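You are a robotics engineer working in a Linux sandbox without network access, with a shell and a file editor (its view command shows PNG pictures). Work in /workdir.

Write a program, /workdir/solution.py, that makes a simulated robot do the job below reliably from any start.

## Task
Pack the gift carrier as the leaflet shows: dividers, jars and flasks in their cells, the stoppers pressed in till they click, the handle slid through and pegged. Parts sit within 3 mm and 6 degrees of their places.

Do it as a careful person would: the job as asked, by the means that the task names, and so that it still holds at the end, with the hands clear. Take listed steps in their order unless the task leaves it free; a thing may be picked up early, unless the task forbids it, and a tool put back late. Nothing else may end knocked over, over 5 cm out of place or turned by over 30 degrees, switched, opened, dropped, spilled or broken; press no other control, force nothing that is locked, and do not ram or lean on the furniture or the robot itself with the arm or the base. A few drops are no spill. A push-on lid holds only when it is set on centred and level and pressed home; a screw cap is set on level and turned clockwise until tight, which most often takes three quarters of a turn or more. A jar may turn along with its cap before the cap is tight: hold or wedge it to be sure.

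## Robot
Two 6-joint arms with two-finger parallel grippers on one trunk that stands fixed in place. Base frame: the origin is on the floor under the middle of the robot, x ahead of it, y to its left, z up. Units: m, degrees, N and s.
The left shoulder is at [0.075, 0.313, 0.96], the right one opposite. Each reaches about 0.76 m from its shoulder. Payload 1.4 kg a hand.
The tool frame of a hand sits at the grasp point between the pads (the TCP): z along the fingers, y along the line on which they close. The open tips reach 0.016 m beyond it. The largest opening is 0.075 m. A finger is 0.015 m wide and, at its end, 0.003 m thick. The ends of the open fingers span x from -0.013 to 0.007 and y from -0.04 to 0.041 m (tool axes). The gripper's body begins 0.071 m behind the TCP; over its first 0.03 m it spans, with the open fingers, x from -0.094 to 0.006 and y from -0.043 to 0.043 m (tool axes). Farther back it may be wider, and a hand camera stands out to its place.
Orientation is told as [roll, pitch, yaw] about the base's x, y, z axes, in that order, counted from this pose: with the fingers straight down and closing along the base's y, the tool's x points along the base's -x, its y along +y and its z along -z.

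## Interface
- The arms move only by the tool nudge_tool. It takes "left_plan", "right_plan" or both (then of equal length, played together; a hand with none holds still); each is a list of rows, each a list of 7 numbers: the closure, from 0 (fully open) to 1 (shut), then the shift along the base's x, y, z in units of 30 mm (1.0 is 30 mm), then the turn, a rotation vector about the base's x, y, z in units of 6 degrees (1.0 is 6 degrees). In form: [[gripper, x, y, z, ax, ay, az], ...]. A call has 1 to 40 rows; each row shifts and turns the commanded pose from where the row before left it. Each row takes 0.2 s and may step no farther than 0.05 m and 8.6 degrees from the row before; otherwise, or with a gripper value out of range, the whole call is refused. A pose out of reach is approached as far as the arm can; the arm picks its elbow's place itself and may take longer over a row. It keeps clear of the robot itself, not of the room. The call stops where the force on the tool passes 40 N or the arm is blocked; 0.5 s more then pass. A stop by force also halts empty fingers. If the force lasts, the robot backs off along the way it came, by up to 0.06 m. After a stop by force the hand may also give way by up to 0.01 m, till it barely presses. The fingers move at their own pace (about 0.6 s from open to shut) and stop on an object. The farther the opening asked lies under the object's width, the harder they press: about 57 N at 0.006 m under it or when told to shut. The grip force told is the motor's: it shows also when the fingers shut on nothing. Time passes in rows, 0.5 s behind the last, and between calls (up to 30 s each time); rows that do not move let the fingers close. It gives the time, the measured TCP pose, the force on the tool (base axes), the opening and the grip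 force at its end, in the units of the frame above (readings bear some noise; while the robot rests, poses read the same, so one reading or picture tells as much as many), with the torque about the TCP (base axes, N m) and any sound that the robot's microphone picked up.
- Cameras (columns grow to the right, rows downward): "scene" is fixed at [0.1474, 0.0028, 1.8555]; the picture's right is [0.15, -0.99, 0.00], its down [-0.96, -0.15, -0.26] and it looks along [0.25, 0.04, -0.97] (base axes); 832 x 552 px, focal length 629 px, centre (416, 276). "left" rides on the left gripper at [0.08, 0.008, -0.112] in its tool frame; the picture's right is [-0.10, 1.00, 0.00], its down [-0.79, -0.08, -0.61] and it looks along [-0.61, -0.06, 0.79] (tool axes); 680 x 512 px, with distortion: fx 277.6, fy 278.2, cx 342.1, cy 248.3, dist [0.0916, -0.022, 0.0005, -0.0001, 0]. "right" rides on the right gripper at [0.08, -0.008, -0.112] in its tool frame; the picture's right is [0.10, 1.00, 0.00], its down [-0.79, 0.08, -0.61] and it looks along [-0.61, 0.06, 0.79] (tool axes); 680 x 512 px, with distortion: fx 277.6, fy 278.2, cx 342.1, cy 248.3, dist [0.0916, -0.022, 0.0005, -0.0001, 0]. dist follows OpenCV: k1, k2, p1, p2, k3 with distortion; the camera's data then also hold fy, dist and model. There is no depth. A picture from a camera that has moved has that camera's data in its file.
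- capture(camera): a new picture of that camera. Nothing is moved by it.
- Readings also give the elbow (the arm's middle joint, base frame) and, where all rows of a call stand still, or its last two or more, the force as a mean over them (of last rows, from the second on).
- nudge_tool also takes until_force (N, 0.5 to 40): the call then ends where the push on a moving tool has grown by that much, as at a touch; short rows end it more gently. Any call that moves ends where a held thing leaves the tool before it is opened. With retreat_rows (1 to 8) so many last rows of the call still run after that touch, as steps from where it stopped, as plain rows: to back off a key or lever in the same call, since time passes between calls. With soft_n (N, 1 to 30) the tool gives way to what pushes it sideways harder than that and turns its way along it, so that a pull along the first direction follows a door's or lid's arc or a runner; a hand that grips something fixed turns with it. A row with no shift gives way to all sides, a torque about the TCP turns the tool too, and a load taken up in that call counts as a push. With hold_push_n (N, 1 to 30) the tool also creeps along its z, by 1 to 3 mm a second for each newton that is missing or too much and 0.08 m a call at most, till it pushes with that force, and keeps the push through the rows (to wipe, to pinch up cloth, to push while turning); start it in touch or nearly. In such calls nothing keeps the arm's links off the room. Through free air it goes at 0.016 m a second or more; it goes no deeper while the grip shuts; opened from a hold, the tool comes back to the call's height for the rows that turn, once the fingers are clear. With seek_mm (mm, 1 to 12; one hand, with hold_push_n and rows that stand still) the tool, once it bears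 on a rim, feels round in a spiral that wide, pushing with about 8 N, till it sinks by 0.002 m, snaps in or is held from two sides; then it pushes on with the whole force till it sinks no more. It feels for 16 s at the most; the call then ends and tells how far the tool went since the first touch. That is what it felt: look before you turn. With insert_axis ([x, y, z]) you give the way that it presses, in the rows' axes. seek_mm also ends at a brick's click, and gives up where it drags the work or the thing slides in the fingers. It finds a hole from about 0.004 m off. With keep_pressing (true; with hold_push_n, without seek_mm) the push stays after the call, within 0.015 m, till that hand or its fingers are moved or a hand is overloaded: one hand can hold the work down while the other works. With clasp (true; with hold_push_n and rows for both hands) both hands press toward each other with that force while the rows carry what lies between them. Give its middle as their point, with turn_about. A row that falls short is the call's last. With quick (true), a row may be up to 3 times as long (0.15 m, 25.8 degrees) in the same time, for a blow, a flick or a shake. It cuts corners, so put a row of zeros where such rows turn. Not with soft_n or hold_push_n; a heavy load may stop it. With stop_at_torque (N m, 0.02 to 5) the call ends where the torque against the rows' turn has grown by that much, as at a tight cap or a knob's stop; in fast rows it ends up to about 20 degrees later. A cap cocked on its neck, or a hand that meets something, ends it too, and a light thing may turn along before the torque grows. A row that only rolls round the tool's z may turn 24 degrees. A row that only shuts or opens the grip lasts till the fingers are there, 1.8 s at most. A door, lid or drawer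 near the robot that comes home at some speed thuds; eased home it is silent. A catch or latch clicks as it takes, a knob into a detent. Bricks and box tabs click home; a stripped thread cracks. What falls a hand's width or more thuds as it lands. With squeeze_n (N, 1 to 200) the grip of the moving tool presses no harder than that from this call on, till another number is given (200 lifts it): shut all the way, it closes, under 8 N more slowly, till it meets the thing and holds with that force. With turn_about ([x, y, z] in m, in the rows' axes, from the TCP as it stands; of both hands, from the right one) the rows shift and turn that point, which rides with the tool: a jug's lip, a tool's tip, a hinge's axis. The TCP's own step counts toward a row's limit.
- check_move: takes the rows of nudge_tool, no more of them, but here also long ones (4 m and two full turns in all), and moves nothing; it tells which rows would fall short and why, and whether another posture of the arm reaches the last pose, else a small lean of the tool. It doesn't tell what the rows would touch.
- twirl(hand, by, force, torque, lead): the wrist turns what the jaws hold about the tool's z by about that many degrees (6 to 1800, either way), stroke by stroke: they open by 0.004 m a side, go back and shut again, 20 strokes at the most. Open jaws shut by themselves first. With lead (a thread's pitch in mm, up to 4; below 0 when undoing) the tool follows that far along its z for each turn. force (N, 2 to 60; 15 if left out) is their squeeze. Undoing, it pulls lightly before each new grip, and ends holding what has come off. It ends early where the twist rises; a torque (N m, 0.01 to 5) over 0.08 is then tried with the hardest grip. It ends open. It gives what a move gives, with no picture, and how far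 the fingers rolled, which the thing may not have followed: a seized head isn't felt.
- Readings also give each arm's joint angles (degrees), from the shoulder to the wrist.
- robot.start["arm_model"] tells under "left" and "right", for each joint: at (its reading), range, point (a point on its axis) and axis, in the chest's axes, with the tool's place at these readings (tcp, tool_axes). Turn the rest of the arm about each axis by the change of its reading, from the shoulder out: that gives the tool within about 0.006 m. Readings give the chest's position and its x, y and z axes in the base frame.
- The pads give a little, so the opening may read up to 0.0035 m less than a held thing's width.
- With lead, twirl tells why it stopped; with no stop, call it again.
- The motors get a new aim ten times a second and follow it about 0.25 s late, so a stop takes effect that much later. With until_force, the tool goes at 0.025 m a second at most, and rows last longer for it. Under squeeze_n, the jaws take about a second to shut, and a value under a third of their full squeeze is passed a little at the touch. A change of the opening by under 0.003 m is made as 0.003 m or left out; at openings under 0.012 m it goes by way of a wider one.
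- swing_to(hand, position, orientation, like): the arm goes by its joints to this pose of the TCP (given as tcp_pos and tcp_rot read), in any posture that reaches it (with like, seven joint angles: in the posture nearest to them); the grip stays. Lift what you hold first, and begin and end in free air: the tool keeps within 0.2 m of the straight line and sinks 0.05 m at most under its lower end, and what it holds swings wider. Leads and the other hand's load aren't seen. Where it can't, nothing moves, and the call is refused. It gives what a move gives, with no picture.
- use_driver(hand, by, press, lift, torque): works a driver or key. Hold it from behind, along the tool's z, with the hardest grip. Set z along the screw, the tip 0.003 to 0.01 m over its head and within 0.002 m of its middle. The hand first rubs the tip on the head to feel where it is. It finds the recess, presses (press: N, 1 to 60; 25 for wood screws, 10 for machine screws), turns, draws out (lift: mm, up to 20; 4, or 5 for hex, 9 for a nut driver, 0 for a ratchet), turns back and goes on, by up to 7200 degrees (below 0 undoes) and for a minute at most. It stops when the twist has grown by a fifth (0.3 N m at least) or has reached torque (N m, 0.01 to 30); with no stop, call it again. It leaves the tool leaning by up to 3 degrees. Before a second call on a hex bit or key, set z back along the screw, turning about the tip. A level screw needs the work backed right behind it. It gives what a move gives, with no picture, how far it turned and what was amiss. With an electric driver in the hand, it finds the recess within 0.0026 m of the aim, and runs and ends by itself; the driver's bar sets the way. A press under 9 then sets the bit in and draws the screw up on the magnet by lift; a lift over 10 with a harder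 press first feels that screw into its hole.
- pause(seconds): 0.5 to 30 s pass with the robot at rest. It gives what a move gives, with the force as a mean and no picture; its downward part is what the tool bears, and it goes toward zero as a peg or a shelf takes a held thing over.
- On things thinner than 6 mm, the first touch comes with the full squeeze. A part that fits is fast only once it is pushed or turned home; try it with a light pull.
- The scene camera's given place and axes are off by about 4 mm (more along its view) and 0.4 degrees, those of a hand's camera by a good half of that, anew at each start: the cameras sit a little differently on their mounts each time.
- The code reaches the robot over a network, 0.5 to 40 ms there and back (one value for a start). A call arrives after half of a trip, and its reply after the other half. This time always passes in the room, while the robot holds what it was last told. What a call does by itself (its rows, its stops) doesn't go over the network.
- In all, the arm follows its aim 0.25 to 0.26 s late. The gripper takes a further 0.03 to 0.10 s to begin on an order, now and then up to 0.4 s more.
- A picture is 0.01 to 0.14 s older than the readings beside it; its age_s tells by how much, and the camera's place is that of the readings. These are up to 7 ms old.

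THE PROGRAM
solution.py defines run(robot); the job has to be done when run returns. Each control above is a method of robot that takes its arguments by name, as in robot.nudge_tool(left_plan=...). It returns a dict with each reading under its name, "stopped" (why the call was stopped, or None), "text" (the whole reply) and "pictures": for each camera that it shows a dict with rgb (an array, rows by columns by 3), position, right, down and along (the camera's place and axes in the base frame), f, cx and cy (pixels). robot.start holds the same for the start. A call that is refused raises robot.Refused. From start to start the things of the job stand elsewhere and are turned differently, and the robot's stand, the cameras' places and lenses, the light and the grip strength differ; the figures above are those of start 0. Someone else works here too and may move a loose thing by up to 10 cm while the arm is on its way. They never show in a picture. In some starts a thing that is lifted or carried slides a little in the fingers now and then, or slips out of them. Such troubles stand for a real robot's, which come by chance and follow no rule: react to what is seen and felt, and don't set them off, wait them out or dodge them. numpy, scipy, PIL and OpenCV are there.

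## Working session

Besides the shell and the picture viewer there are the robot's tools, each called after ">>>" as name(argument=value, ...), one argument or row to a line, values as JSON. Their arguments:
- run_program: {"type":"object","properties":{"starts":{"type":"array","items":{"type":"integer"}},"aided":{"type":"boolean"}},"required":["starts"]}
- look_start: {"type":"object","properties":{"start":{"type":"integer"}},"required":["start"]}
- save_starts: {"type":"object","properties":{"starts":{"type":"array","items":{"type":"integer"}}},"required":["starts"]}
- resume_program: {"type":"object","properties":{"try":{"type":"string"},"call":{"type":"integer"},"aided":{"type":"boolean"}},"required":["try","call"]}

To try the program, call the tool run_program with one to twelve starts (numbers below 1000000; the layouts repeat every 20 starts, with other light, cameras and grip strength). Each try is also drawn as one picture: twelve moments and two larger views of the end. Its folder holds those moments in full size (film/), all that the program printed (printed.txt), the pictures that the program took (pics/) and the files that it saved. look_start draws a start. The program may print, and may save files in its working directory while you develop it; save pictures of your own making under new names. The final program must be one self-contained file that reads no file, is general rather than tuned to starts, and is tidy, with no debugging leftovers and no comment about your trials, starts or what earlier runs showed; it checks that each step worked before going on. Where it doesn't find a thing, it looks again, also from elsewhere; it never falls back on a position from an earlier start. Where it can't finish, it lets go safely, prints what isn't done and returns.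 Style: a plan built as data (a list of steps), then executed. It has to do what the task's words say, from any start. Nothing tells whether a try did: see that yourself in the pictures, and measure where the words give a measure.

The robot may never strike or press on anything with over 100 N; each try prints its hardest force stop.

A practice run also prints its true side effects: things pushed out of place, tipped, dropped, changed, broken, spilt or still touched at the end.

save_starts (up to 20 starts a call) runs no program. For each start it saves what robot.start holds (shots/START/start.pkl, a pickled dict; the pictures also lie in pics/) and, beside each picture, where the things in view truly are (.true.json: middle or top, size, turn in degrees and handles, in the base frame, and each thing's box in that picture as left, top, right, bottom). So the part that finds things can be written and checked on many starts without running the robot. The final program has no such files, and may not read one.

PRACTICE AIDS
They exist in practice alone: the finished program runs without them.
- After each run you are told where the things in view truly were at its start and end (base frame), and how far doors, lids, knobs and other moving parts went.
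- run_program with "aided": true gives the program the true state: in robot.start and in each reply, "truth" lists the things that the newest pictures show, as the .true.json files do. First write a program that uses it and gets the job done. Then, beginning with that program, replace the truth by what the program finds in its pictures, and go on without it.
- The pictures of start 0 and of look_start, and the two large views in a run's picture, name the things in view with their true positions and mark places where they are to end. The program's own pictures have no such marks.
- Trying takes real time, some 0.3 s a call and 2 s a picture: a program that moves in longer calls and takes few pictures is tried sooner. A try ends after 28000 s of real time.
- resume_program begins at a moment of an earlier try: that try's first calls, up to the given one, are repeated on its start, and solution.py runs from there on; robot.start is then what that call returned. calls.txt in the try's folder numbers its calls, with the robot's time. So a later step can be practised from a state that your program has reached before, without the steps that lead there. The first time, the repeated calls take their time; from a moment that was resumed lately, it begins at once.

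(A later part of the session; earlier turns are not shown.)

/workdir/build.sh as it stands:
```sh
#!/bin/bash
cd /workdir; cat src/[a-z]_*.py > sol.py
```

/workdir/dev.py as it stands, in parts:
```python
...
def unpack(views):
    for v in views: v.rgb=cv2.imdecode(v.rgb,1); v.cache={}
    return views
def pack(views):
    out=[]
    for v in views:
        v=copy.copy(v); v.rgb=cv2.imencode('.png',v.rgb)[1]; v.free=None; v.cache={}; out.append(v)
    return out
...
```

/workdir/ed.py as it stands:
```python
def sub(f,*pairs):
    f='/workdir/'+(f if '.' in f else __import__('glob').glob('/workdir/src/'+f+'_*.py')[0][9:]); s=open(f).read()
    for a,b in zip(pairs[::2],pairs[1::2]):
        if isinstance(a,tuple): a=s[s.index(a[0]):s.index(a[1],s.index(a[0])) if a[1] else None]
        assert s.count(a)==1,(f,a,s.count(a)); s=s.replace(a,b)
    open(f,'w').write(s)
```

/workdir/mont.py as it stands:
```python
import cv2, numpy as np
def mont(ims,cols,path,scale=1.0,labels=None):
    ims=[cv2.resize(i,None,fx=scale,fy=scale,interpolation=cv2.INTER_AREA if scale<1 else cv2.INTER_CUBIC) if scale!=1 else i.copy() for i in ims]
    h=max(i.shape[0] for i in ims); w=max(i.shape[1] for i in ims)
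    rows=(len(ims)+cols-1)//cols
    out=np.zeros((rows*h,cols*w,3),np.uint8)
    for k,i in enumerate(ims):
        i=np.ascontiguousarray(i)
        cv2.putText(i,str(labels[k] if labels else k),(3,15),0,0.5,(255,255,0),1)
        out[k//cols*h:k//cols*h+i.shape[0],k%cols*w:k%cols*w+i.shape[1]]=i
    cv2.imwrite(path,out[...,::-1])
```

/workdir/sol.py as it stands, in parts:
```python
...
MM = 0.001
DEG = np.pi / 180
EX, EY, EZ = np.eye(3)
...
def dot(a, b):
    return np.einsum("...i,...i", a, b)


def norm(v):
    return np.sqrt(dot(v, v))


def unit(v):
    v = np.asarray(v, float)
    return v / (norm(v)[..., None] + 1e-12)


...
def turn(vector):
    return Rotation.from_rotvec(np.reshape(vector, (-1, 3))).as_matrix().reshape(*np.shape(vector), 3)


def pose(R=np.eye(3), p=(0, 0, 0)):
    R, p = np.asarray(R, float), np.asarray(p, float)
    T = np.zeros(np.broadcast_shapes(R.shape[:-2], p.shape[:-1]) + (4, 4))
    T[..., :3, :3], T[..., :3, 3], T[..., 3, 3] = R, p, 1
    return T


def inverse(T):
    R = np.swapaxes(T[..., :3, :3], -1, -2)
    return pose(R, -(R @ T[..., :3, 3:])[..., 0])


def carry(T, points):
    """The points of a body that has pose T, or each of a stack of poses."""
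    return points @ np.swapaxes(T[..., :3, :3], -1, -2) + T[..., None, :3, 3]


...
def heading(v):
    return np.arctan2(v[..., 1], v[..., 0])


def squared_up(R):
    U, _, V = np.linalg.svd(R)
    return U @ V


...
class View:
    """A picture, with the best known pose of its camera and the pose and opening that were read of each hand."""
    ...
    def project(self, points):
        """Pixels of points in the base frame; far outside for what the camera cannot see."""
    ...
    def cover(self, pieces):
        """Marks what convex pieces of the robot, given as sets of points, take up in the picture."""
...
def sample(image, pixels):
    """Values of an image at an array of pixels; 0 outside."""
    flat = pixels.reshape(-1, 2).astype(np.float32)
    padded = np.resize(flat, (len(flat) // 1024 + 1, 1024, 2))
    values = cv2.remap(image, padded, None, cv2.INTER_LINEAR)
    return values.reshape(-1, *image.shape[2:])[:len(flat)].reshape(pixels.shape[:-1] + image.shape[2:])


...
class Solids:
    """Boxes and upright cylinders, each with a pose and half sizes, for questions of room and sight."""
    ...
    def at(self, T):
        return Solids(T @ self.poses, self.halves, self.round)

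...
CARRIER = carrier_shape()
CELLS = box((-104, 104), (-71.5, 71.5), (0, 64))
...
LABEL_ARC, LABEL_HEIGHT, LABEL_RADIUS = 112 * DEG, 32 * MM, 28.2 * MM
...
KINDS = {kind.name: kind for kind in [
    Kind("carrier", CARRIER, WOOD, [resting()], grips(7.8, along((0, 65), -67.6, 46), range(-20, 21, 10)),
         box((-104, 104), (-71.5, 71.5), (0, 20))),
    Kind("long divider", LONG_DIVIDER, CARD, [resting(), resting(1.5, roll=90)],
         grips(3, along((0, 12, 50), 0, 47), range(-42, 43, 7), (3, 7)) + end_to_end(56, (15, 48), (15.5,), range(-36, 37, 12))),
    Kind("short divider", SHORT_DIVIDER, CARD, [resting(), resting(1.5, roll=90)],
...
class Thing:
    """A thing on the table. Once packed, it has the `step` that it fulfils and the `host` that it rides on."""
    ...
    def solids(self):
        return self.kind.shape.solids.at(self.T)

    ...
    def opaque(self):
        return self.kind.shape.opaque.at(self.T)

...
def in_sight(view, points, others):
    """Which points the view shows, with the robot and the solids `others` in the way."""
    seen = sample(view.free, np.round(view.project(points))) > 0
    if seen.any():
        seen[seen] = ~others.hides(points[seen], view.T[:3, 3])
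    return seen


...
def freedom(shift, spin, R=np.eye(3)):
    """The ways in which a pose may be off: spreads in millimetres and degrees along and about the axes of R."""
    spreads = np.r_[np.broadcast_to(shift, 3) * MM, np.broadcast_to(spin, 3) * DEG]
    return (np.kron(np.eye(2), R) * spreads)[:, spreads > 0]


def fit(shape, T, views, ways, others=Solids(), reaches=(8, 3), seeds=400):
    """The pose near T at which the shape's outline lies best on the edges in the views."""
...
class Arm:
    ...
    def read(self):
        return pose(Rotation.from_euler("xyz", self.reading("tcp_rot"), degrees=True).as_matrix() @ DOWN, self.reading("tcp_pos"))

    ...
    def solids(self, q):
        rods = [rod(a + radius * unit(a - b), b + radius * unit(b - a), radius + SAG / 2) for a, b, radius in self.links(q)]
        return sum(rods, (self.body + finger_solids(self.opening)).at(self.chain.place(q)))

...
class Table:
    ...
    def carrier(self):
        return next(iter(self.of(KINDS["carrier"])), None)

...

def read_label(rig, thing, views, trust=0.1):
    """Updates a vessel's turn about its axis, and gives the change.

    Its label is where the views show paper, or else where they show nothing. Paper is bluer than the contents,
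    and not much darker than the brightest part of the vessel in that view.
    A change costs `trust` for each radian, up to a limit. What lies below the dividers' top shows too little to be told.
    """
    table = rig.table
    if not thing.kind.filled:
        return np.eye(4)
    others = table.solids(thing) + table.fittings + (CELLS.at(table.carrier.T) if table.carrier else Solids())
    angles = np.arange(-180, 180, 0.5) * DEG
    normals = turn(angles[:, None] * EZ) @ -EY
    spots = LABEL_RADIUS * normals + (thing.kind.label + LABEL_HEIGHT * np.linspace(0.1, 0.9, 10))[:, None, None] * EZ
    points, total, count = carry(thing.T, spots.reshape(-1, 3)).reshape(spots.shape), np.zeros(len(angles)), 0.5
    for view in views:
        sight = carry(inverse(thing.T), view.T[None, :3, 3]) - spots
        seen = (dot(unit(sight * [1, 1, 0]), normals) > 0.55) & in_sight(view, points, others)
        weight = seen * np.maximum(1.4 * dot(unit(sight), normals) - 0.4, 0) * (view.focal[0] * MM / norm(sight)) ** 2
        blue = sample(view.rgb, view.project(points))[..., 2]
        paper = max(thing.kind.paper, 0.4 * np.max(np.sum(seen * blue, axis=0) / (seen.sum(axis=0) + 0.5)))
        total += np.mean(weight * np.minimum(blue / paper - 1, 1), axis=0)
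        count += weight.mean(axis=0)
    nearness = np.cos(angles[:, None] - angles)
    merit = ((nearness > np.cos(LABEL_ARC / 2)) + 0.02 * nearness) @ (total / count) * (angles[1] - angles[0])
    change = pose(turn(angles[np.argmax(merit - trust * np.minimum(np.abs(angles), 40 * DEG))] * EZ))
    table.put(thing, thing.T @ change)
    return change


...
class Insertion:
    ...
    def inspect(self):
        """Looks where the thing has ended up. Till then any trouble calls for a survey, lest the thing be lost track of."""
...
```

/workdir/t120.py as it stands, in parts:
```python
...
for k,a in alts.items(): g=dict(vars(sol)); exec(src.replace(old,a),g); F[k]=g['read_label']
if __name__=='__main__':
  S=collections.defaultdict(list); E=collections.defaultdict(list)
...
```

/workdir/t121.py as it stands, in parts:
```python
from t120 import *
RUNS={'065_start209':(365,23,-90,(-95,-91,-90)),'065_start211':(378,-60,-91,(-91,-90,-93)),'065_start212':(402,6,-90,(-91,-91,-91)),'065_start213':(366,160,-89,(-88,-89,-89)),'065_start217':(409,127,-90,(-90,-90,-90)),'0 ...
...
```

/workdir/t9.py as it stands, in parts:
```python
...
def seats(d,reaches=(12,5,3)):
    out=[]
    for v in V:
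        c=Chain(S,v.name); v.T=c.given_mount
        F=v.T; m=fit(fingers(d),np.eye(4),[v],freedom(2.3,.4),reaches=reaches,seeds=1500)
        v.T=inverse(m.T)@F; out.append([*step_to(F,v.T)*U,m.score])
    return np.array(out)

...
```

```bash
cd /workdir && cat > t122.py <<'EOF'
"""collects hover views of vessels from unaided runs, with the true final turn"""
from dev import *
import json,sys
RUNS={ # cx cy yaw, flasks at x=+65,0,-65, jars at -65,0,65
'065_start209':(365,23,-90,(-92,-92,-92),(-95,-91,-90)),'065_start211':(378,-60,-91,(-93,-92,-92),(-91,-90,-93)),'065_start212':(402,6,-90,(-89,-90,-91),(-91,-91,-91)),
'065_start213':(366,160,-89,(-89,-93,-90),(-88,-89,-89)),'065_start217':(409,127,-90,(-89,-89,-90),(-90,-90,-90)),'065_start220':(413,83,-89,(-89,-90,-90),(-89,-125,-91)),
'066_start206':(365,58,-89,(-88,-88,-89),(-87,-89,-90)),'066_start210':(365,35,-90,(-89,-91,-90),(-90,-90,-90)),'066_start214':(410,-4,-92,(-85,-92,-93),(-96,-90,-92)),
'066_start215':(378,17,-91,(-92,-90,-97),(-90,-91,-92)),'066_start216':(369,33,-89,(-89,-91,-90),(-90,-89,-90)),'066_start218':(380,54,-90,(-88,-90,-91),(-91,-90,-90)),
'066_start219':(409,-14,-91,(-91,-90,-89),(-91,-90,-90)),'066_start240':(409,84,-90,(-89,-90,-91),(-90,-98,-89))}
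names=['flask']*3+['ajvar jar','plum butter jar','apricot jar']; seats=[(65,32.5),(0,32.5),(-65,32.5),(-65,-32.5),(0,-32.5),(65,-32.5)]
def load(f): return View(f.split('_')[-1][:-4],dict(json.load(open(f[:-3]+'json')),rgb=cv2.imread(f)[...,::-1]))
if __name__=='__main__':
  for key in list(RUNS)[int(sys.argv[1])::2]:
    cx,cy,yaw,fl,ja=RUNS[key]; run='runs/'+key; C=pose(turn(EZ*yaw*DEG),np.array([cx,cy,760])*MM); out=[]
    fs=[f for f in sorted(glob.glob(run+'/pics/*.png'),key=lambda f:int(f.split('/')[-1].split('_')[0])) if not f.split('/')[-1].startswith('000')]
    caps=[(int(l.split()[0]),f) for l,f in zip([l for l in open(run+'/calls.txt') if 'capture' in l],fs)]
    found={}
    for (c,f),(d,g) in zip(caps,caps[1:]):
        if d!=c+1 or 'scene' in f+g: continue
        j=json.load(open(f[:-3]+'json')); A=squared_up(np.stack([j['right'],j['down'],j['along']],1)); s=1 if 'left' in f else -1
        Rm=squared_up(np.array([[-.1*s,1,0],[-.79,-.08*s,-.61],[-.61,-.06*s,.79]]).T); tcp=np.array(j['position'])-A@Rm.T@[.08,.008*s,-.112]
        p=carry(inverse(C),tcp[None])[0]*1e3
        if not 160<p[2]<215: continue
        k=int(np.argmin([np.hypot(*(p[:2]-q)) for q in seats]))
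        if np.hypot(*(p[:2]-seats[k]))>30: continue
        V=[load(f),load(g)]; ok=True
        for v in V:
            m=max((fit(CARRIER,C,[v],freedom(a,b),Solids(),(24,12,6,3,2),1500) for a,b in((12,4),(6,2))),key=lambda m:m.score*m.count**.2); v.T=C@inverse(m.T)@v.T; v.sc=m.score
        kind=KINDS[names[k]]; T=C@pose(p=np.r_[seats[k],85.5]*MM)
        m=max((fit(kind.shape,T,V,freedom(a,b),CARRIER.opaque.at(C),(12,6,3,2),1500) for a,b in((3,1.5),(6,3))),key=lambda m:m.score)
        if m.score<.45 or norm(m.T[:3,3]-T[:3,3])>.012: continue
        T=m.T@pose(turn(EZ*(yaw*DEG-heading(m.T[:3,0]))))
        found[k]=(key,c,names[k],k,(fl+ja)[k]-yaw,C,T,pack(V),m.score,[v.sc for v in V])
    print(key,[(x[1],x[3],round(x[8],2),np.round(x[9],2).tolist()) for x in found.values()],flush=True)
    pickle.dump(list(found.values()),open('data/hov_%s.pkl'%key,'wb'))
EOF
export OMP_NUM_THREADS=1; (timeout 280 python t122.py 0 & timeout 280 python t122.py 1; wait)
cat > t123.py <<'EOF'
from dev import *
import sys
H=[x for f in sorted(glob.glob('data/hov_*.pkl')) for x in pickle.load(open(f,'rb'))]
def unwrap(kind,T,v,true):
    angles=np.arange(-130,130,1/3)*DEG; normals=turn(angles[:,None]*EZ)@-EY
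    spots=LABEL_RADIUS*normals+(kind.label+LABEL_HEIGHT*np.linspace(1.25,-.25,130))[:,None,None]*EZ
    pts=carry(T,spots.reshape(-1,3)).reshape(spots.shape); im=sample(v.rgb,v.project(pts)).copy(); sight=carry(inverse(T),v.T[None,:3,3])-spots
    f2=dot(unit(sight*[1,1,0]),normals); im[f2<0.02]=0
    for a in(-56,56): im[:12,(a+true+130)*3]=im[-12:,(a+true+130)*3]=(255,0,0)
    im[:4][f2[:4]>.55]=(0,255,0); return im
if __name__=='__main__':
  ims=[]
  for key,c,name,k,true,C,T,V,sc,scs in H:
    if abs(true)<4 or abs(true)>20: continue
    row=[unwrap(KINDS[name],T,v,true) for v in unpack(V)]; cv2.putText(row[0],'%s %d %s true %d'%(key[-3:],c,name[:5],true),(2,30),0,.6,(255,255,0),1); ims.append(np.hstack(row))
  cv2.imwrite('v/x.jpg',np.vstack(ims)[...,::-1]); print(len(H))
EOF
python t123.py
```

```text
065_start211 [(218, 0, np.float64(0.52), [0.47, 0.82]), (265, 1, np.float64(0.55), [0.62, 0.64]), (351, 2, np.float64(0.53), [0.65, 0.61]), (611, 3, np.float64(0.64), [0.44, 0.65])]
065_start209 [(209, 0, np.float64(0.55), [0.57, 0.67]), (277, 1, np.float64(0.53), [0.69, 0.64]), (334, 2, np.float64(0.51), [0.6, 0.62]), (516, 3, np.float64(0.62), [0.5, 0.6]), (631, 5, np.float64(0.61), [0.46, 0.57])]
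065_start213 [(289, 0, np.float64(0.47), [0.72, 0.49]), (331, 1, np.float64(0.53), [0.68, 0.61]), (408, 2, np.float64(0.53), [0.68, 0.59]), (584, 3, np.float64(0.6), [0.5, 0.6]), (630, 4, np.float64(0.56), [0.59, 0.49]), (672, 5, np.float64(0.45), [0.41, 0.53])]
065_start212 [(235, 0, np.float64(0.47), [0.6, 0.49]), (285, 1, np.float64(0.52), [0.62, 0.65]), (362, 2, np.float64(0.47), [0.62, 0.51]), (639, 3, np.float64(0.59), [0.42, 0.72]), (692, 4, np.float64(0.53), [0.55, 0.39]), (774, 5, np.float64(0.46), [0.39, 0.47])]
065_start217 [(320, 0, np.float64(0.55), [0.59, 0.6]), (375, 1, np.float64(0.48), [0.49, 0.62]), (443, 2, np.float64(0.49), [0.66, 0.62]), (759, 4, np.float64(0.5), [0.43, 0.49])]
065_start220 [(293, 1, np.float64(0.53), [0.35, 0.74]), (362, 2, np.float64(0.54), [0.58, 0.67]), (550, 3, np.float64(0.66), [0.49, 0.57]), (744, 4, np.float64(0.54), [0.41, 0.58]), (786, 5, np.float64(0.59), [0.41, 0.67])]
066_start210 [(288, 1, np.float64(0.5), [0.51, 0.71]), (343, 2, np.float64(0.47), [0.57, 0.64]), (623, 3, np.float64(0.65), [0.35, 0.69])]
066_start206 [(282, 0, np.float64(0.54), [0.59, 0.55]), (358, 1, np.float64(0.49), [0.6, 0.65]), (492, 2, np.float64(0.5), [0.72, 0.57]), (737, 3, np.float64(0.59), [0.47, 0.56]), (896, 4, np.float64(0.56), [0.48, 0.49]), (942, 5, np.float64(0.58), [0.36, 0.59])]
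066_start215 [(231, 0, np.float64(0.53), [0.57, 0.53]), (284, 1, np.float64(0.53), [0.6, 0.67]), (417, 2, np.float64(0.45), [0.57, 0.64]), (628, 3, np.float64(0.55), [0.4, 0.52]), (789, 4, np.float64(0.56), [0.55, 0.51])]
066_start214 [(218, 0, np.float64(0.52), [0.47, 0.71]), (274, 1, np.float64(0.47), [0.62, 0.64]), (549, 3, np.float64(0.61), [0.41, 0.69]), (693, 5, np.float64(0.59), [0.36, 0.62])]
066_start218 [(357, 1, np.float64(0.53), [0.64, 0.68]), (399, 2, np.float64(0.51), [0.59, 0.57]), (580, 3, np.float64(0.58), [0.43, 0.68]), (624, 4, np.float64(0.6), [0.54, 0.6]), (679, 5, np.float64(0.56), [0.34, 0.65])]
066_start216 [(256, 1, np.float64(0.54), [0.63, 0.7]), (298, 2, np.float64(0.52), [0.61, 0.66]), (486, 3, np.float64(0.6), [0.44, 0.63]), (579, 5, np.float64(0.57), [0.52, 0.61])]
066_start219 [(230, 0, np.float64(0.46), [0.49, 0.69]), (309, 1, np.float64(0.5), [0.55, 0.69]), (555, 3, np.float64(0.56), [0.45, 0.62])]
066_start240 [(370, 2, np.float64(0.57), [0.61, 0.64]), (564, 3, np.float64(0.68), [0.5, 0.74]), (607, 4, np.float64(0.54), [0.35, 0.63]), (653, 5, np.float64(0.54), [0.39, 0.62])]
64
```

View /workdir/v/x.jpg

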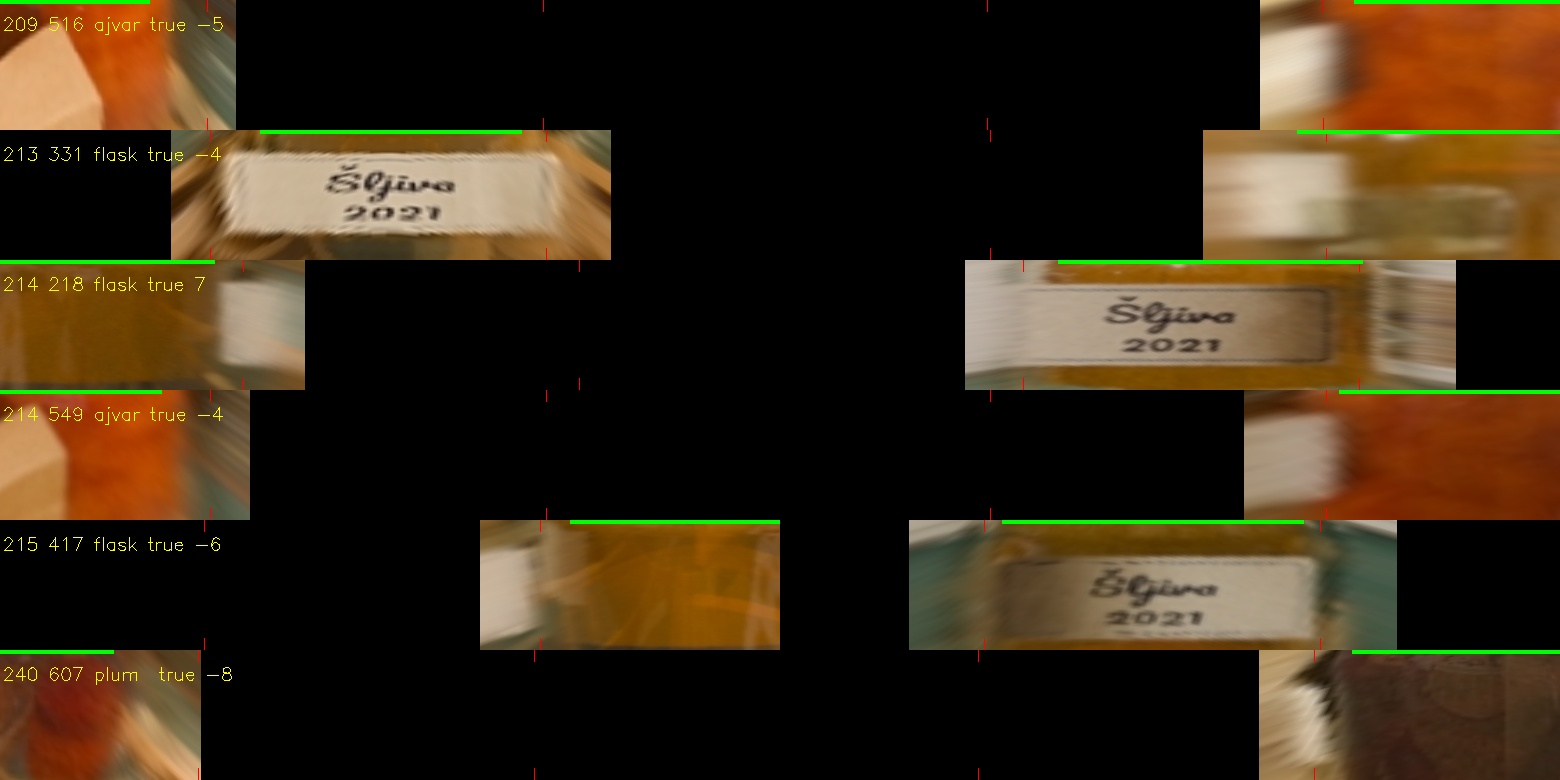

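```bash
cd /workdir && cp sol.py fallback6.py && cp -r src src_fallback6 && grep -n "vantage(" src/*.py && python - <<'EOF'
from ed import sub
sub('l',('''def read_label(rig''','''    change = pose(turn(angles'''),'''def read_label(rig, thing, views, trust=0.1):
    """Updates a vessel's turn about its axis, and gives the change.

    Its label is where the views show paper, or else where they show nothing. Paper is bluer than the contents,
    and not much darker than the brightest part of the vessel in that view; unlike a shadow, it ends sharply.
    A change costs `trust` for each radian, up to a limit. What lies below the dividers' top shows too little to be told.
    """
    table = rig.table
    if not thing.kind.filled:
        return np.eye(4)
    others = table.solids(thing) + table.fittings + (CELLS.at(table.carrier.T) if table.carrier else Solids())
    angles = np.arange(-180, 180, 0.5) * DEG
    normals = turn(angles[:, None] * EZ) @ -EY
    spots = LABEL_RADIUS * normals + (thing.kind.label + LABEL_HEIGHT * np.linspace(0.1, 0.9, 10))[:, None, None] * EZ
    points, papery, rising, count = carry(thing.T, spots.reshape(-1, 3)).reshape(spots.shape), 0 * angles, 0 * angles, 0.5
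    for view in views:
        sight = carry(inverse(thing.T), view.T[None, :3, 3]) - spots
        seen = (dot(unit(sight * [1, 1, 0]), normals) > 0.55) & in_sight(view, points, others)
        weight = seen * np.maximum(1.4 * dot(unit(sight), normals) - 0.4, 0) * (view.focal[0] * MM / norm(sight)) ** 2
        blue = sample(view.rgb, view.project(points))[..., 2]
        paper = max(thing.kind.paper, 0.4 * np.max(np.sum(seen * blue, axis=0) / (seen.sum(axis=0) + 0.5)))
        papery += np.mean(weight * np.minimum(blue / paper - 1, 1), axis=0)
        rising += np.mean(weight * np.gradient(np.log(blue + 40.0), axis=1), axis=0)
        count += weight.mean(axis=0)
    nearness = np.cos(angles[:, None] - angles)
    at_first_edge, at_last_edge = (np.exp((np.cos(angles[:, None] + side * LABEL_ARC / 2 - angles) - 1) / (2.5 * DEG) ** 2) for side in (-1, 1))
    merit = ((nearness > np.cos(LABEL_ARC / 2)) + 0.02 * nearness) @ (papery / count) * (angles[1] - angles[0])
    merit += 0.3 * (at_first_edge - at_last_edge) @ (rising / count)
    change = pose(turn(angles''')
EOF
sed -n '/^def read_label/,/^def still/p' src/l_sight.py | tail -12; ./build.sh
cat > t124.py <<'EOF'
from dev import *
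import sys,json,sol,inspect,importlib
import fallback6
src=inspect.getsource(sol.read_label); old='merit += 0.3 *'; assert old in src
alts={'e0':[(old,'merit += 0 *')],'e.15':[(old,'merit += .15 *')],'e.3':[],'e.5':[(old,'merit += .5 *')],'e.3f.45':[('> 0.55','> 0.45')],'e.3+20':[('40.0','20.0')],'e.3+100':[('40.0','100.0')]}
F={}
for k,a in alts.items():
    g=dict(vars(sol)); s=src
    for x,y in a: assert x in s; s=s.replace(x,y)
    exec(s,g); F[k]=g['read_label']
EOF
for t in 118 120 121; do python - <<EOF
s=open('t$t.py').read()
if $t==121: s=s.replace('from t120 import *','from t124 import *')
else: s='from t124 import *\nimport harness\n'+s[s.index("if __name__"):]
open('t${t}b.py','w').write(s)
EOF
done
export OMP_NUM_THREADS=1; (timeout 250 python t118b.py > o1.txt; timeout 250 python t121b.py > o3.txt) & timeout 250 python t120b.py | grep -v "^(" ; wait; cat o1.txt o3.txt
```

```text
src/k_plan.py:186:def vantage(rig, arm, points, across, solids, screens):
src/m_skill.py:151:    watcher.travel(vantage(rig, watcher, focus, ahead[0][:3, 1], rig.surroundings() + busy, screens), OPEN)
src/n_job.py:105:            arm.travel(vantage(rig, arm, tops, unit([-0.5, 0.6 * SIDES[side], 1]), rig.obstacles(arm), table.screens(*vessels)), OPEN)
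        rising += np.mean(weight * np.gradient(np.log(blue + 40.0), axis=1), axis=0)
        count += weight.mean(axis=0)
    nearness = np.cos(angles[:, None] - angles)
    at_first_edge, at_last_edge = (np.exp((np.cos(angles[:, None] + side * LABEL_ARC / 2 - angles) - 1) / (2.5 * DEG) ** 2) for side in (-1, 1))
    merit = ((nearness > np.cos(LABEL_ARC / 2)) + 0.02 * nearness) @ (papery / count) * (angles[1] - angles[0])
    merit += 0.3 * (at_first_edge - at_last_edge) @ (rising / count)
    change = pose(turn(angles    change = pose(turn(angles[np.argmax(merit - trust * np.minimum(np.abs(angles), 40 * DEG))] * EZ))
    table.put(thing, thing.T @ change)
    return change


def still_there(rig, thing, views):Traceback (most recent call last):
  File "/workdir/t120b.py", line 1, in <module>
    from t124 import *
  File "/workdir/t124.py", line 1, in <module>
    from dev import *
  File "/workdir/dev.py", line 2, in <module>
    from sol import *
  File "/workdir/sol.py", line 1891
    change = pose(turn(angles    change = pose(turn(angles[np.argmax(merit - trust * np.minimum(np.abs(angles), 40 * DEG))] * EZ))
                       ^^^^^^^^^^^^^^^^
SyntaxError: invalid syntax. Perhaps you forgot a comma?
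Traceback (most recent call last):
  File "/workdir/t118b.py", line 1, in <module>
    from t124 import *
  File "/workdir/t124.py", line 1, in <module>
    from dev import *
  File "/workdir/dev.py", line 2, in <module>
    from sol import *
  File "/workdir/sol.py", line 1891
    change = pose(turn(angles    change = pose(turn(angles[np.argmax(merit - trust * np.minimum(np.abs(angles), 40 * DEG))] * EZ))
                       ^^^^^^^^^^^^^^^^
SyntaxError: invalid syntax. Perhaps you forgot a comma?
Traceback (most recent call last):
  File "/workdir/t121b.py", line 1, in <module>
    from t124 import *
  File "/workdir/t124.py", line 1, in <module>
    from dev import *
  File "/workdir/dev.py", line 2, in <module>
    from sol import *
  File "/workdir/sol.py", line 1891
    change = pose(turn(angles    change = pose(turn(angles[np.argmax(merit - trust * np.minimum(np.abs(angles), 40 * DEG))] * EZ))
                       ^^^^^^^^^^^^^^^^
SyntaxError: invalid syntax. Perhaps you forgot a comma?
```

```bash
cd /workdir && sed -i 's/change = pose(turn(angles    change = pose/change = pose/' src/l_sight.py && ./build.sh && sed -i "s/; V=\[\]$/; V=[]; kind=KINDS[kind.name]/" t118b.py && sed -i 's/; V=\[\]; kind=KINDS\[kind.name\]$/; V=[]; kind=KINDS[kind.name]/' t118b.py
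export OMP_NUM_THREADS=1; (timeout 250 python t118b.py > o1.txt; timeout 250 python t121b.py > o3.txt) & timeout 250 python t120b.py | grep -v "^(" ; wait; cat o1.txt o3.txt
```

```text
6 flask [-73. -73. -75. -75. -75. -74. -75.]
12 flask [11. 10. 10. 10. 10. 10. 10.]
17 flask [ 34.  54.  56. -23. -21. -23.  54.]
17 flask [ -3.  -3. -46. -47. -46. -47.  -3.]
ajvar jar [0.33 0.4  0.45 0.45 0.45 0.6  0.33]
plum butter jar [0.6  0.67 0.73 0.7  0.53 0.7  0.63]
flask [2.04 1.41 1.71 1.74 1.7  1.86 1.39]
apricot jar [0.55 0.3  0.3  0.3  0.3  0.4  0.23]
                                   ['e0', 'e.15', 'e.3', 'e.5', 'e.3f.45', 'e.3+20', 'e.3+100']
142  386 flask  l  z820 true   76.8   84.2    4.7    4.2    3.7    4.2    3.7    4.7
142  401 flask  ll z787 true -218.1  179.6  179.6  179.6  179.6  179.6  179.6  179.6
142  418 flask  l  z782 true  111.1 -111.1 -111.1 -111.1 -111.1 -111.1 -111.1 -111.1
142  428 flask  ll z761 true  119.8 -119.8 -119.8 -119.8 -119.8 -119.8 -119.8 -119.8
142  446 flask  lr z842 true -209.0    1.5    1.0    1.0    1.0    1.0    1.0    1.0
142  452 flask  l  z793 true -131.9  -20.6  -20.6  -20.6 -123.1  -20.6  -20.6  -20.6
142  462 flask  ll z760 true  -77.7   77.7   77.7   77.7   77.7   77.7   77.7   77.7
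142  480 flask  lr z843 true  -50.2    2.7    2.7    2.7    2.7    2.7    2.7    2.2
142  517 flask  ll z760 true   -3.5    3.5    3.5    3.5    3.5    3.5    3.5    3.5
142  535 flask  lr z838 true    5.4    0.6    1.1    1.1    1.6    1.1    1.6    1.1
152  270 flask  lr z846 true   23.5   -1.0   -1.0   -0.5   -0.5   -0.5   -1.0   -0.5
152  917 flask  lr z846 true  -59.5   -1.5   -1.5   -1.5   -1.5   -1.5   -1.5   -1.5
177  247 flask  lr z844 true  -63.6   -0.9   -0.4   -0.4   -0.4   -0.4    0.1   -0.4
177  385 flask  ll z761 true  -29.8   38.3   38.3   38.3   38.3   35.8   38.3   38.3
177  403 flask  lr z842 true  -37.2   -0.8   -0.8   -0.8   -0.8   -0.8   -0.8   -0.8
177  707 plum b l  z785 true   62.5  -35.5  -25.0    1.0    1.5    1.5    1.5    1.0
177  715 plum b l  z761 true   37.8  -22.3    1.7    1.7    1.7    1.7    1.7    1.7
177  733 plum b lr z841 true   31.1    0.9    0.9    0.9    0.9    0.9    0.9    0.9
177  916 flask  lr z847 true  -18.8    0.3    0.3    0.3   -0.2    0.3    0.3   -0.2
182  211 flask  lr z841 true   -3.8   -4.7   -6.2   -6.7   -7.2   -6.7   -6.7   -6.7
182  226 flask  lr z848 true    7.1   -7.1   -7.1   -7.1   -7.1   -7.1   -7.1   -7.1
182  279 flask  lr z837 true   23.2   -0.2   -0.2   -0.2   -0.2   -0.2   -0.2   -0.2
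182  496 flask  ll z788 true -335.3  178.3  176.3  176.3  175.8  176.3  175.8  176.3
182  540 flask  lr z843 true  118.0    0.0    0.0    0.0    0.0    0.0   -0.5    0.0
186  318 flask  ll z790 true   49.2   -0.2    0.3    0.3    0.8    0.3    0.3    0.3
186  344 flask  ll z760 true    0.2   -6.2   -6.7   -6.7   -6.7   -6.7   -6.7   -6.7
186  362 flask  lr z842 true    6.2   -0.2    0.3    0.3    0.3    0.3    0.3   -0.2
186  661 plum b lr z840 true  -49.9    0.4    0.4    0.4    0.4    0.4    0.4    0.4
195  342 flask  ll z799 true  -55.2   -2.3   -0.8   -0.8   -0.8   -0.8   -0.3   -1.3
197  260 flask  lr z848 true  -54.4   -0.1   -0.1   -0.6   -0.6   -0.6   -0.6   -0.1
197  405 flask  lr z841 true    6.2   -1.2   -0.7   -0.7   -0.7   -0.7   -0.7   -0.7
197  655 plum b ll z759 true   44.9    0.1    0.6    0.6    0.6    0.6    0.6    0.6
[4.26 3.84 3.56 3.61 3.58 3.58 3.56]
['e0', 'e.15', 'e.3', 'e.5', 'e.3f.45', 'e.3+20', 'e.3+100']
209 775   1.5   1.5   2.5   2.5   2.5   2.5   1.5 |  -1.5  -1.5  -1.5  -2.0  -1.5  -2.0  -1.5 |  -1.5  -1.5  -2.0  -2.0  -2.0  -2.0  -1.5
211 727   0.0  -1.5  -1.5  -2.0  -1.5  -2.0  -1.5 |   0.0  -0.5  -0.5  -0.5  -0.5  -0.5  -0.5 |   0.5   0.5   0.5   0.5   0.5   0.5   0.5
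211 757   0.0   0.0   0.0   0.0   0.0   0.0   0.0 |   0.0   0.0   0.0   0.0   0.0   0.0   0.0 |   0.0   0.0   0.0   0.0   0.0   0.0   0.0
211 788   0.0   0.0   0.0  -0.5   0.0   0.0   0.0 |   0.5   1.0   1.0   1.0   1.0   1.0   1.0 |   0.0   0.0   0.0   0.0   0.0   0.0   0.0
211 917   0.0   0.0   0.0   0.0   0.0   0.0   0.0 |   0.0   0.0   0.0   0.0   0.0   0.0   0.0 |   0.0   0.0   0.5   0.5   0.5   0.5   0.0
211 924   0.0   0.0   0.0   0.0   0.0   0.0   0.0 |   0.0   0.0   0.0   0.0   0.0   0.0   0.0 |   0.0   0.0   0.5   1.0   0.5   1.0   0.0
212 755   0.0   0.0  -0.5  -0.5  -0.5   0.0  -0.5 |   0.0   0.0   0.0   0.0   0.0   0.0   0.0 | 179.5 179.5 -155.0 -155.0 -158.5 -155.0 179.5
212 797   0.0  -0.5  -1.0  -1.0  -1.0  -1.0  -1.0 |   0.0   0.0   0.0   0.0   0.0   0.0   0.0 |   0.0  -1.5  -1.5  -1.5  -1.5  -1.5  -1.0
212 967   0.0   0.0   0.0   0.0   0.0   0.0   0.0 |   0.0   0.0   0.0   0.0   0.0   0.0   0.0 |   0.0   0.0   0.0   0.0   0.0   0.0   0.0
213 699   1.0   1.0   0.0   0.0   0.0   0.0   1.0 |   1.5   1.5   1.5   1.5   1.5   1.5   1.5 |  -3.0  -3.0  -3.0  -3.0  -3.0  -3.0  -3.0
213 700   1.0   1.0   0.0   0.0   0.0   0.0   1.0 |   1.5   1.5   1.5   1.5   1.5   1.5   1.5 |  -1.5  -3.0  -3.0  -3.0  -3.0  -3.0  -3.0
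213 759   0.0   0.0   0.0   0.0   0.0   0.0   0.0 |   1.5   2.0   2.0   2.0   2.0   2.0   2.0 |   0.0   0.0   0.0   0.0   0.0   0.0   0.0
213 760   0.0   0.0   0.0   0.0   0.0   0.0   0.0 |   1.5   2.0   2.0   2.0   2.0   2.0   2.0 |   0.0   1.0   1.0   1.0   1.0   1.0   0.5
217 856   1.5   0.0   0.0   0.0   0.0   0.0   0.0 |   0.0   0.0   0.0   0.0   0.0   0.0   0.0 |  -1.5  -1.5  -1.5  -1.5  -1.5  -1.5  -1.5
217 857   1.5   0.0   0.0   0.0   0.0   0.0   0.0 |   0.0   0.0   0.0   0.0   0.0   0.0   0.0 |  -1.0  -1.0  -1.0  -1.0  -1.0  -1.0  -1.0
220 767   1.0   0.5   0.5   0.5   0.5   0.5   0.5 |   1.5   1.0   1.0   1.0   1.0   1.0   1.0 | 125.0 123.5 123.5 123.5 123.5 123.5 123.5
```

```bash
cd /workdir && sed -i "s/; V=\[\]$/; V=[]; kind=KINDS[kind.name]/" t115.py && OMP_NUM_THREADS=1 python t115.py runs/062_start182/lab211.pkl runs/062_start182/lab226.pkl runs/062_start186/lab344.pkl runs/061_start142/lab480.pkl
cat > t125.py <<'EOF'
from t124 import *
from t123 import H
class Tb:
    fittings=Solids()
    def solids(s,t): return s.carrier.solids
    def put(s,t,T): t.T=T
print(list(F)); E=[]
for key,c,name,k,true,C,T,V,sc,scs in H:
    tb=Tb(); tb.carrier=Thing(KINDS['carrier'],C); R=type('R',(),dict(table=tb)); unpack(V)
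    for v in V: v.cover([])
    old=heading(fallback6.read_label(R,Thing(KINDS[name],T),V)[:3,0])/DEG
    e=[heading(fn(R,Thing(KINDS[name],T),V)[:3,0])/DEG-old-true for fn in F.values()]; E.append(e)
    if np.abs(e).max()>3: print(key[-3:],c,name[:5],'final',true,'old %.1f'%old,np.round(e,1))
print(np.minimum(np.abs(E),10).mean(0))
EOF
OMP_NUM_THREADS=1 timeout 250 python t125.py
```

```text
['e0', 'e.15', 'e.3', 'e.5', 'e.3f.45', 'e.3+20', 'e.3+100']
209 209 flask final -2 old 0.0 [  2.    2.  -14.5 -15.  -14.  -15.    2. ]
209 516 ajvar final -5 old 0.0 [ 5.   5.  10.5 11.5  7.  11.5  5. ]
211 218 flask final -2 old 0.0 [ 2.  -1.5 -2.5 -3.5  1.  -3.5 -1.5]
212 235 flask final 1 old -3.5 [ -1.   -2.  -11.  -11.    1.5 -11.   -2. ]
213 289 flask final 0 old -6.5 [  0.  -14.5  34.5  35.5  34.5  35.5 -15. ]
213 331 flask final -4 old 4.0 [4.  4.  4.  4.  3.5 4.  3.5]
213 584 ajvar final 1 old 0.0 [-1.  -1.   7.   8.   4.5  8.  -1. ]
217 320 flask final 1 old 0.0 [  -1.  -180.  -180.  -180.    -1.  -180.  -180.5]
220 550 ajvar final 0 old 0.0 [  0.    0.  -86.5 -86.5   4.  -86.5   0. ]
220 744 plum  final -36 old -30.0 [36.  35.5 35.  35.  35.  35.  35. ]
206 282 flask final 1 old 0.0 [-1.  -1.  22.5 22.5 22.5 22.5 21.5]
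206 737 ajvar final 2 old 0.0 [-2.   1.5  2.5  3.5  0.5  3.5  1.5]
214 218 flask final 7 old -3.5 [-7. -8. -8. -8. -5. -9. -8.]
214 549 ajvar final -4 old 0.0 [4.  6.  6.5 6.5 5.  7.  6. ]
215 417 flask final -6 old 3.5 [ 6.  10.5 10.5 11.5 10.5 11.5 10.5]
215 628 ajvar final 1 old -3.5 [-1.  -1.  -1.   0.5 -4.5  0.5 -1. ]
216 486 ajvar final -1 old 0.0 [1.  1.  4.5 5.5 2.  5.5 1. ]
219 230 flask final 0 old 0.0 [ 0.  -3.  -3.5 -4.5 -0.5 -4.5 -3. ]
240 607 plum  final -8 old 0.0 [ 8.   8.   8.  12.5 10.5 12.5  8. ]
[1.34 1.98 2.81 2.93 2.24 2.98 2.05]
```

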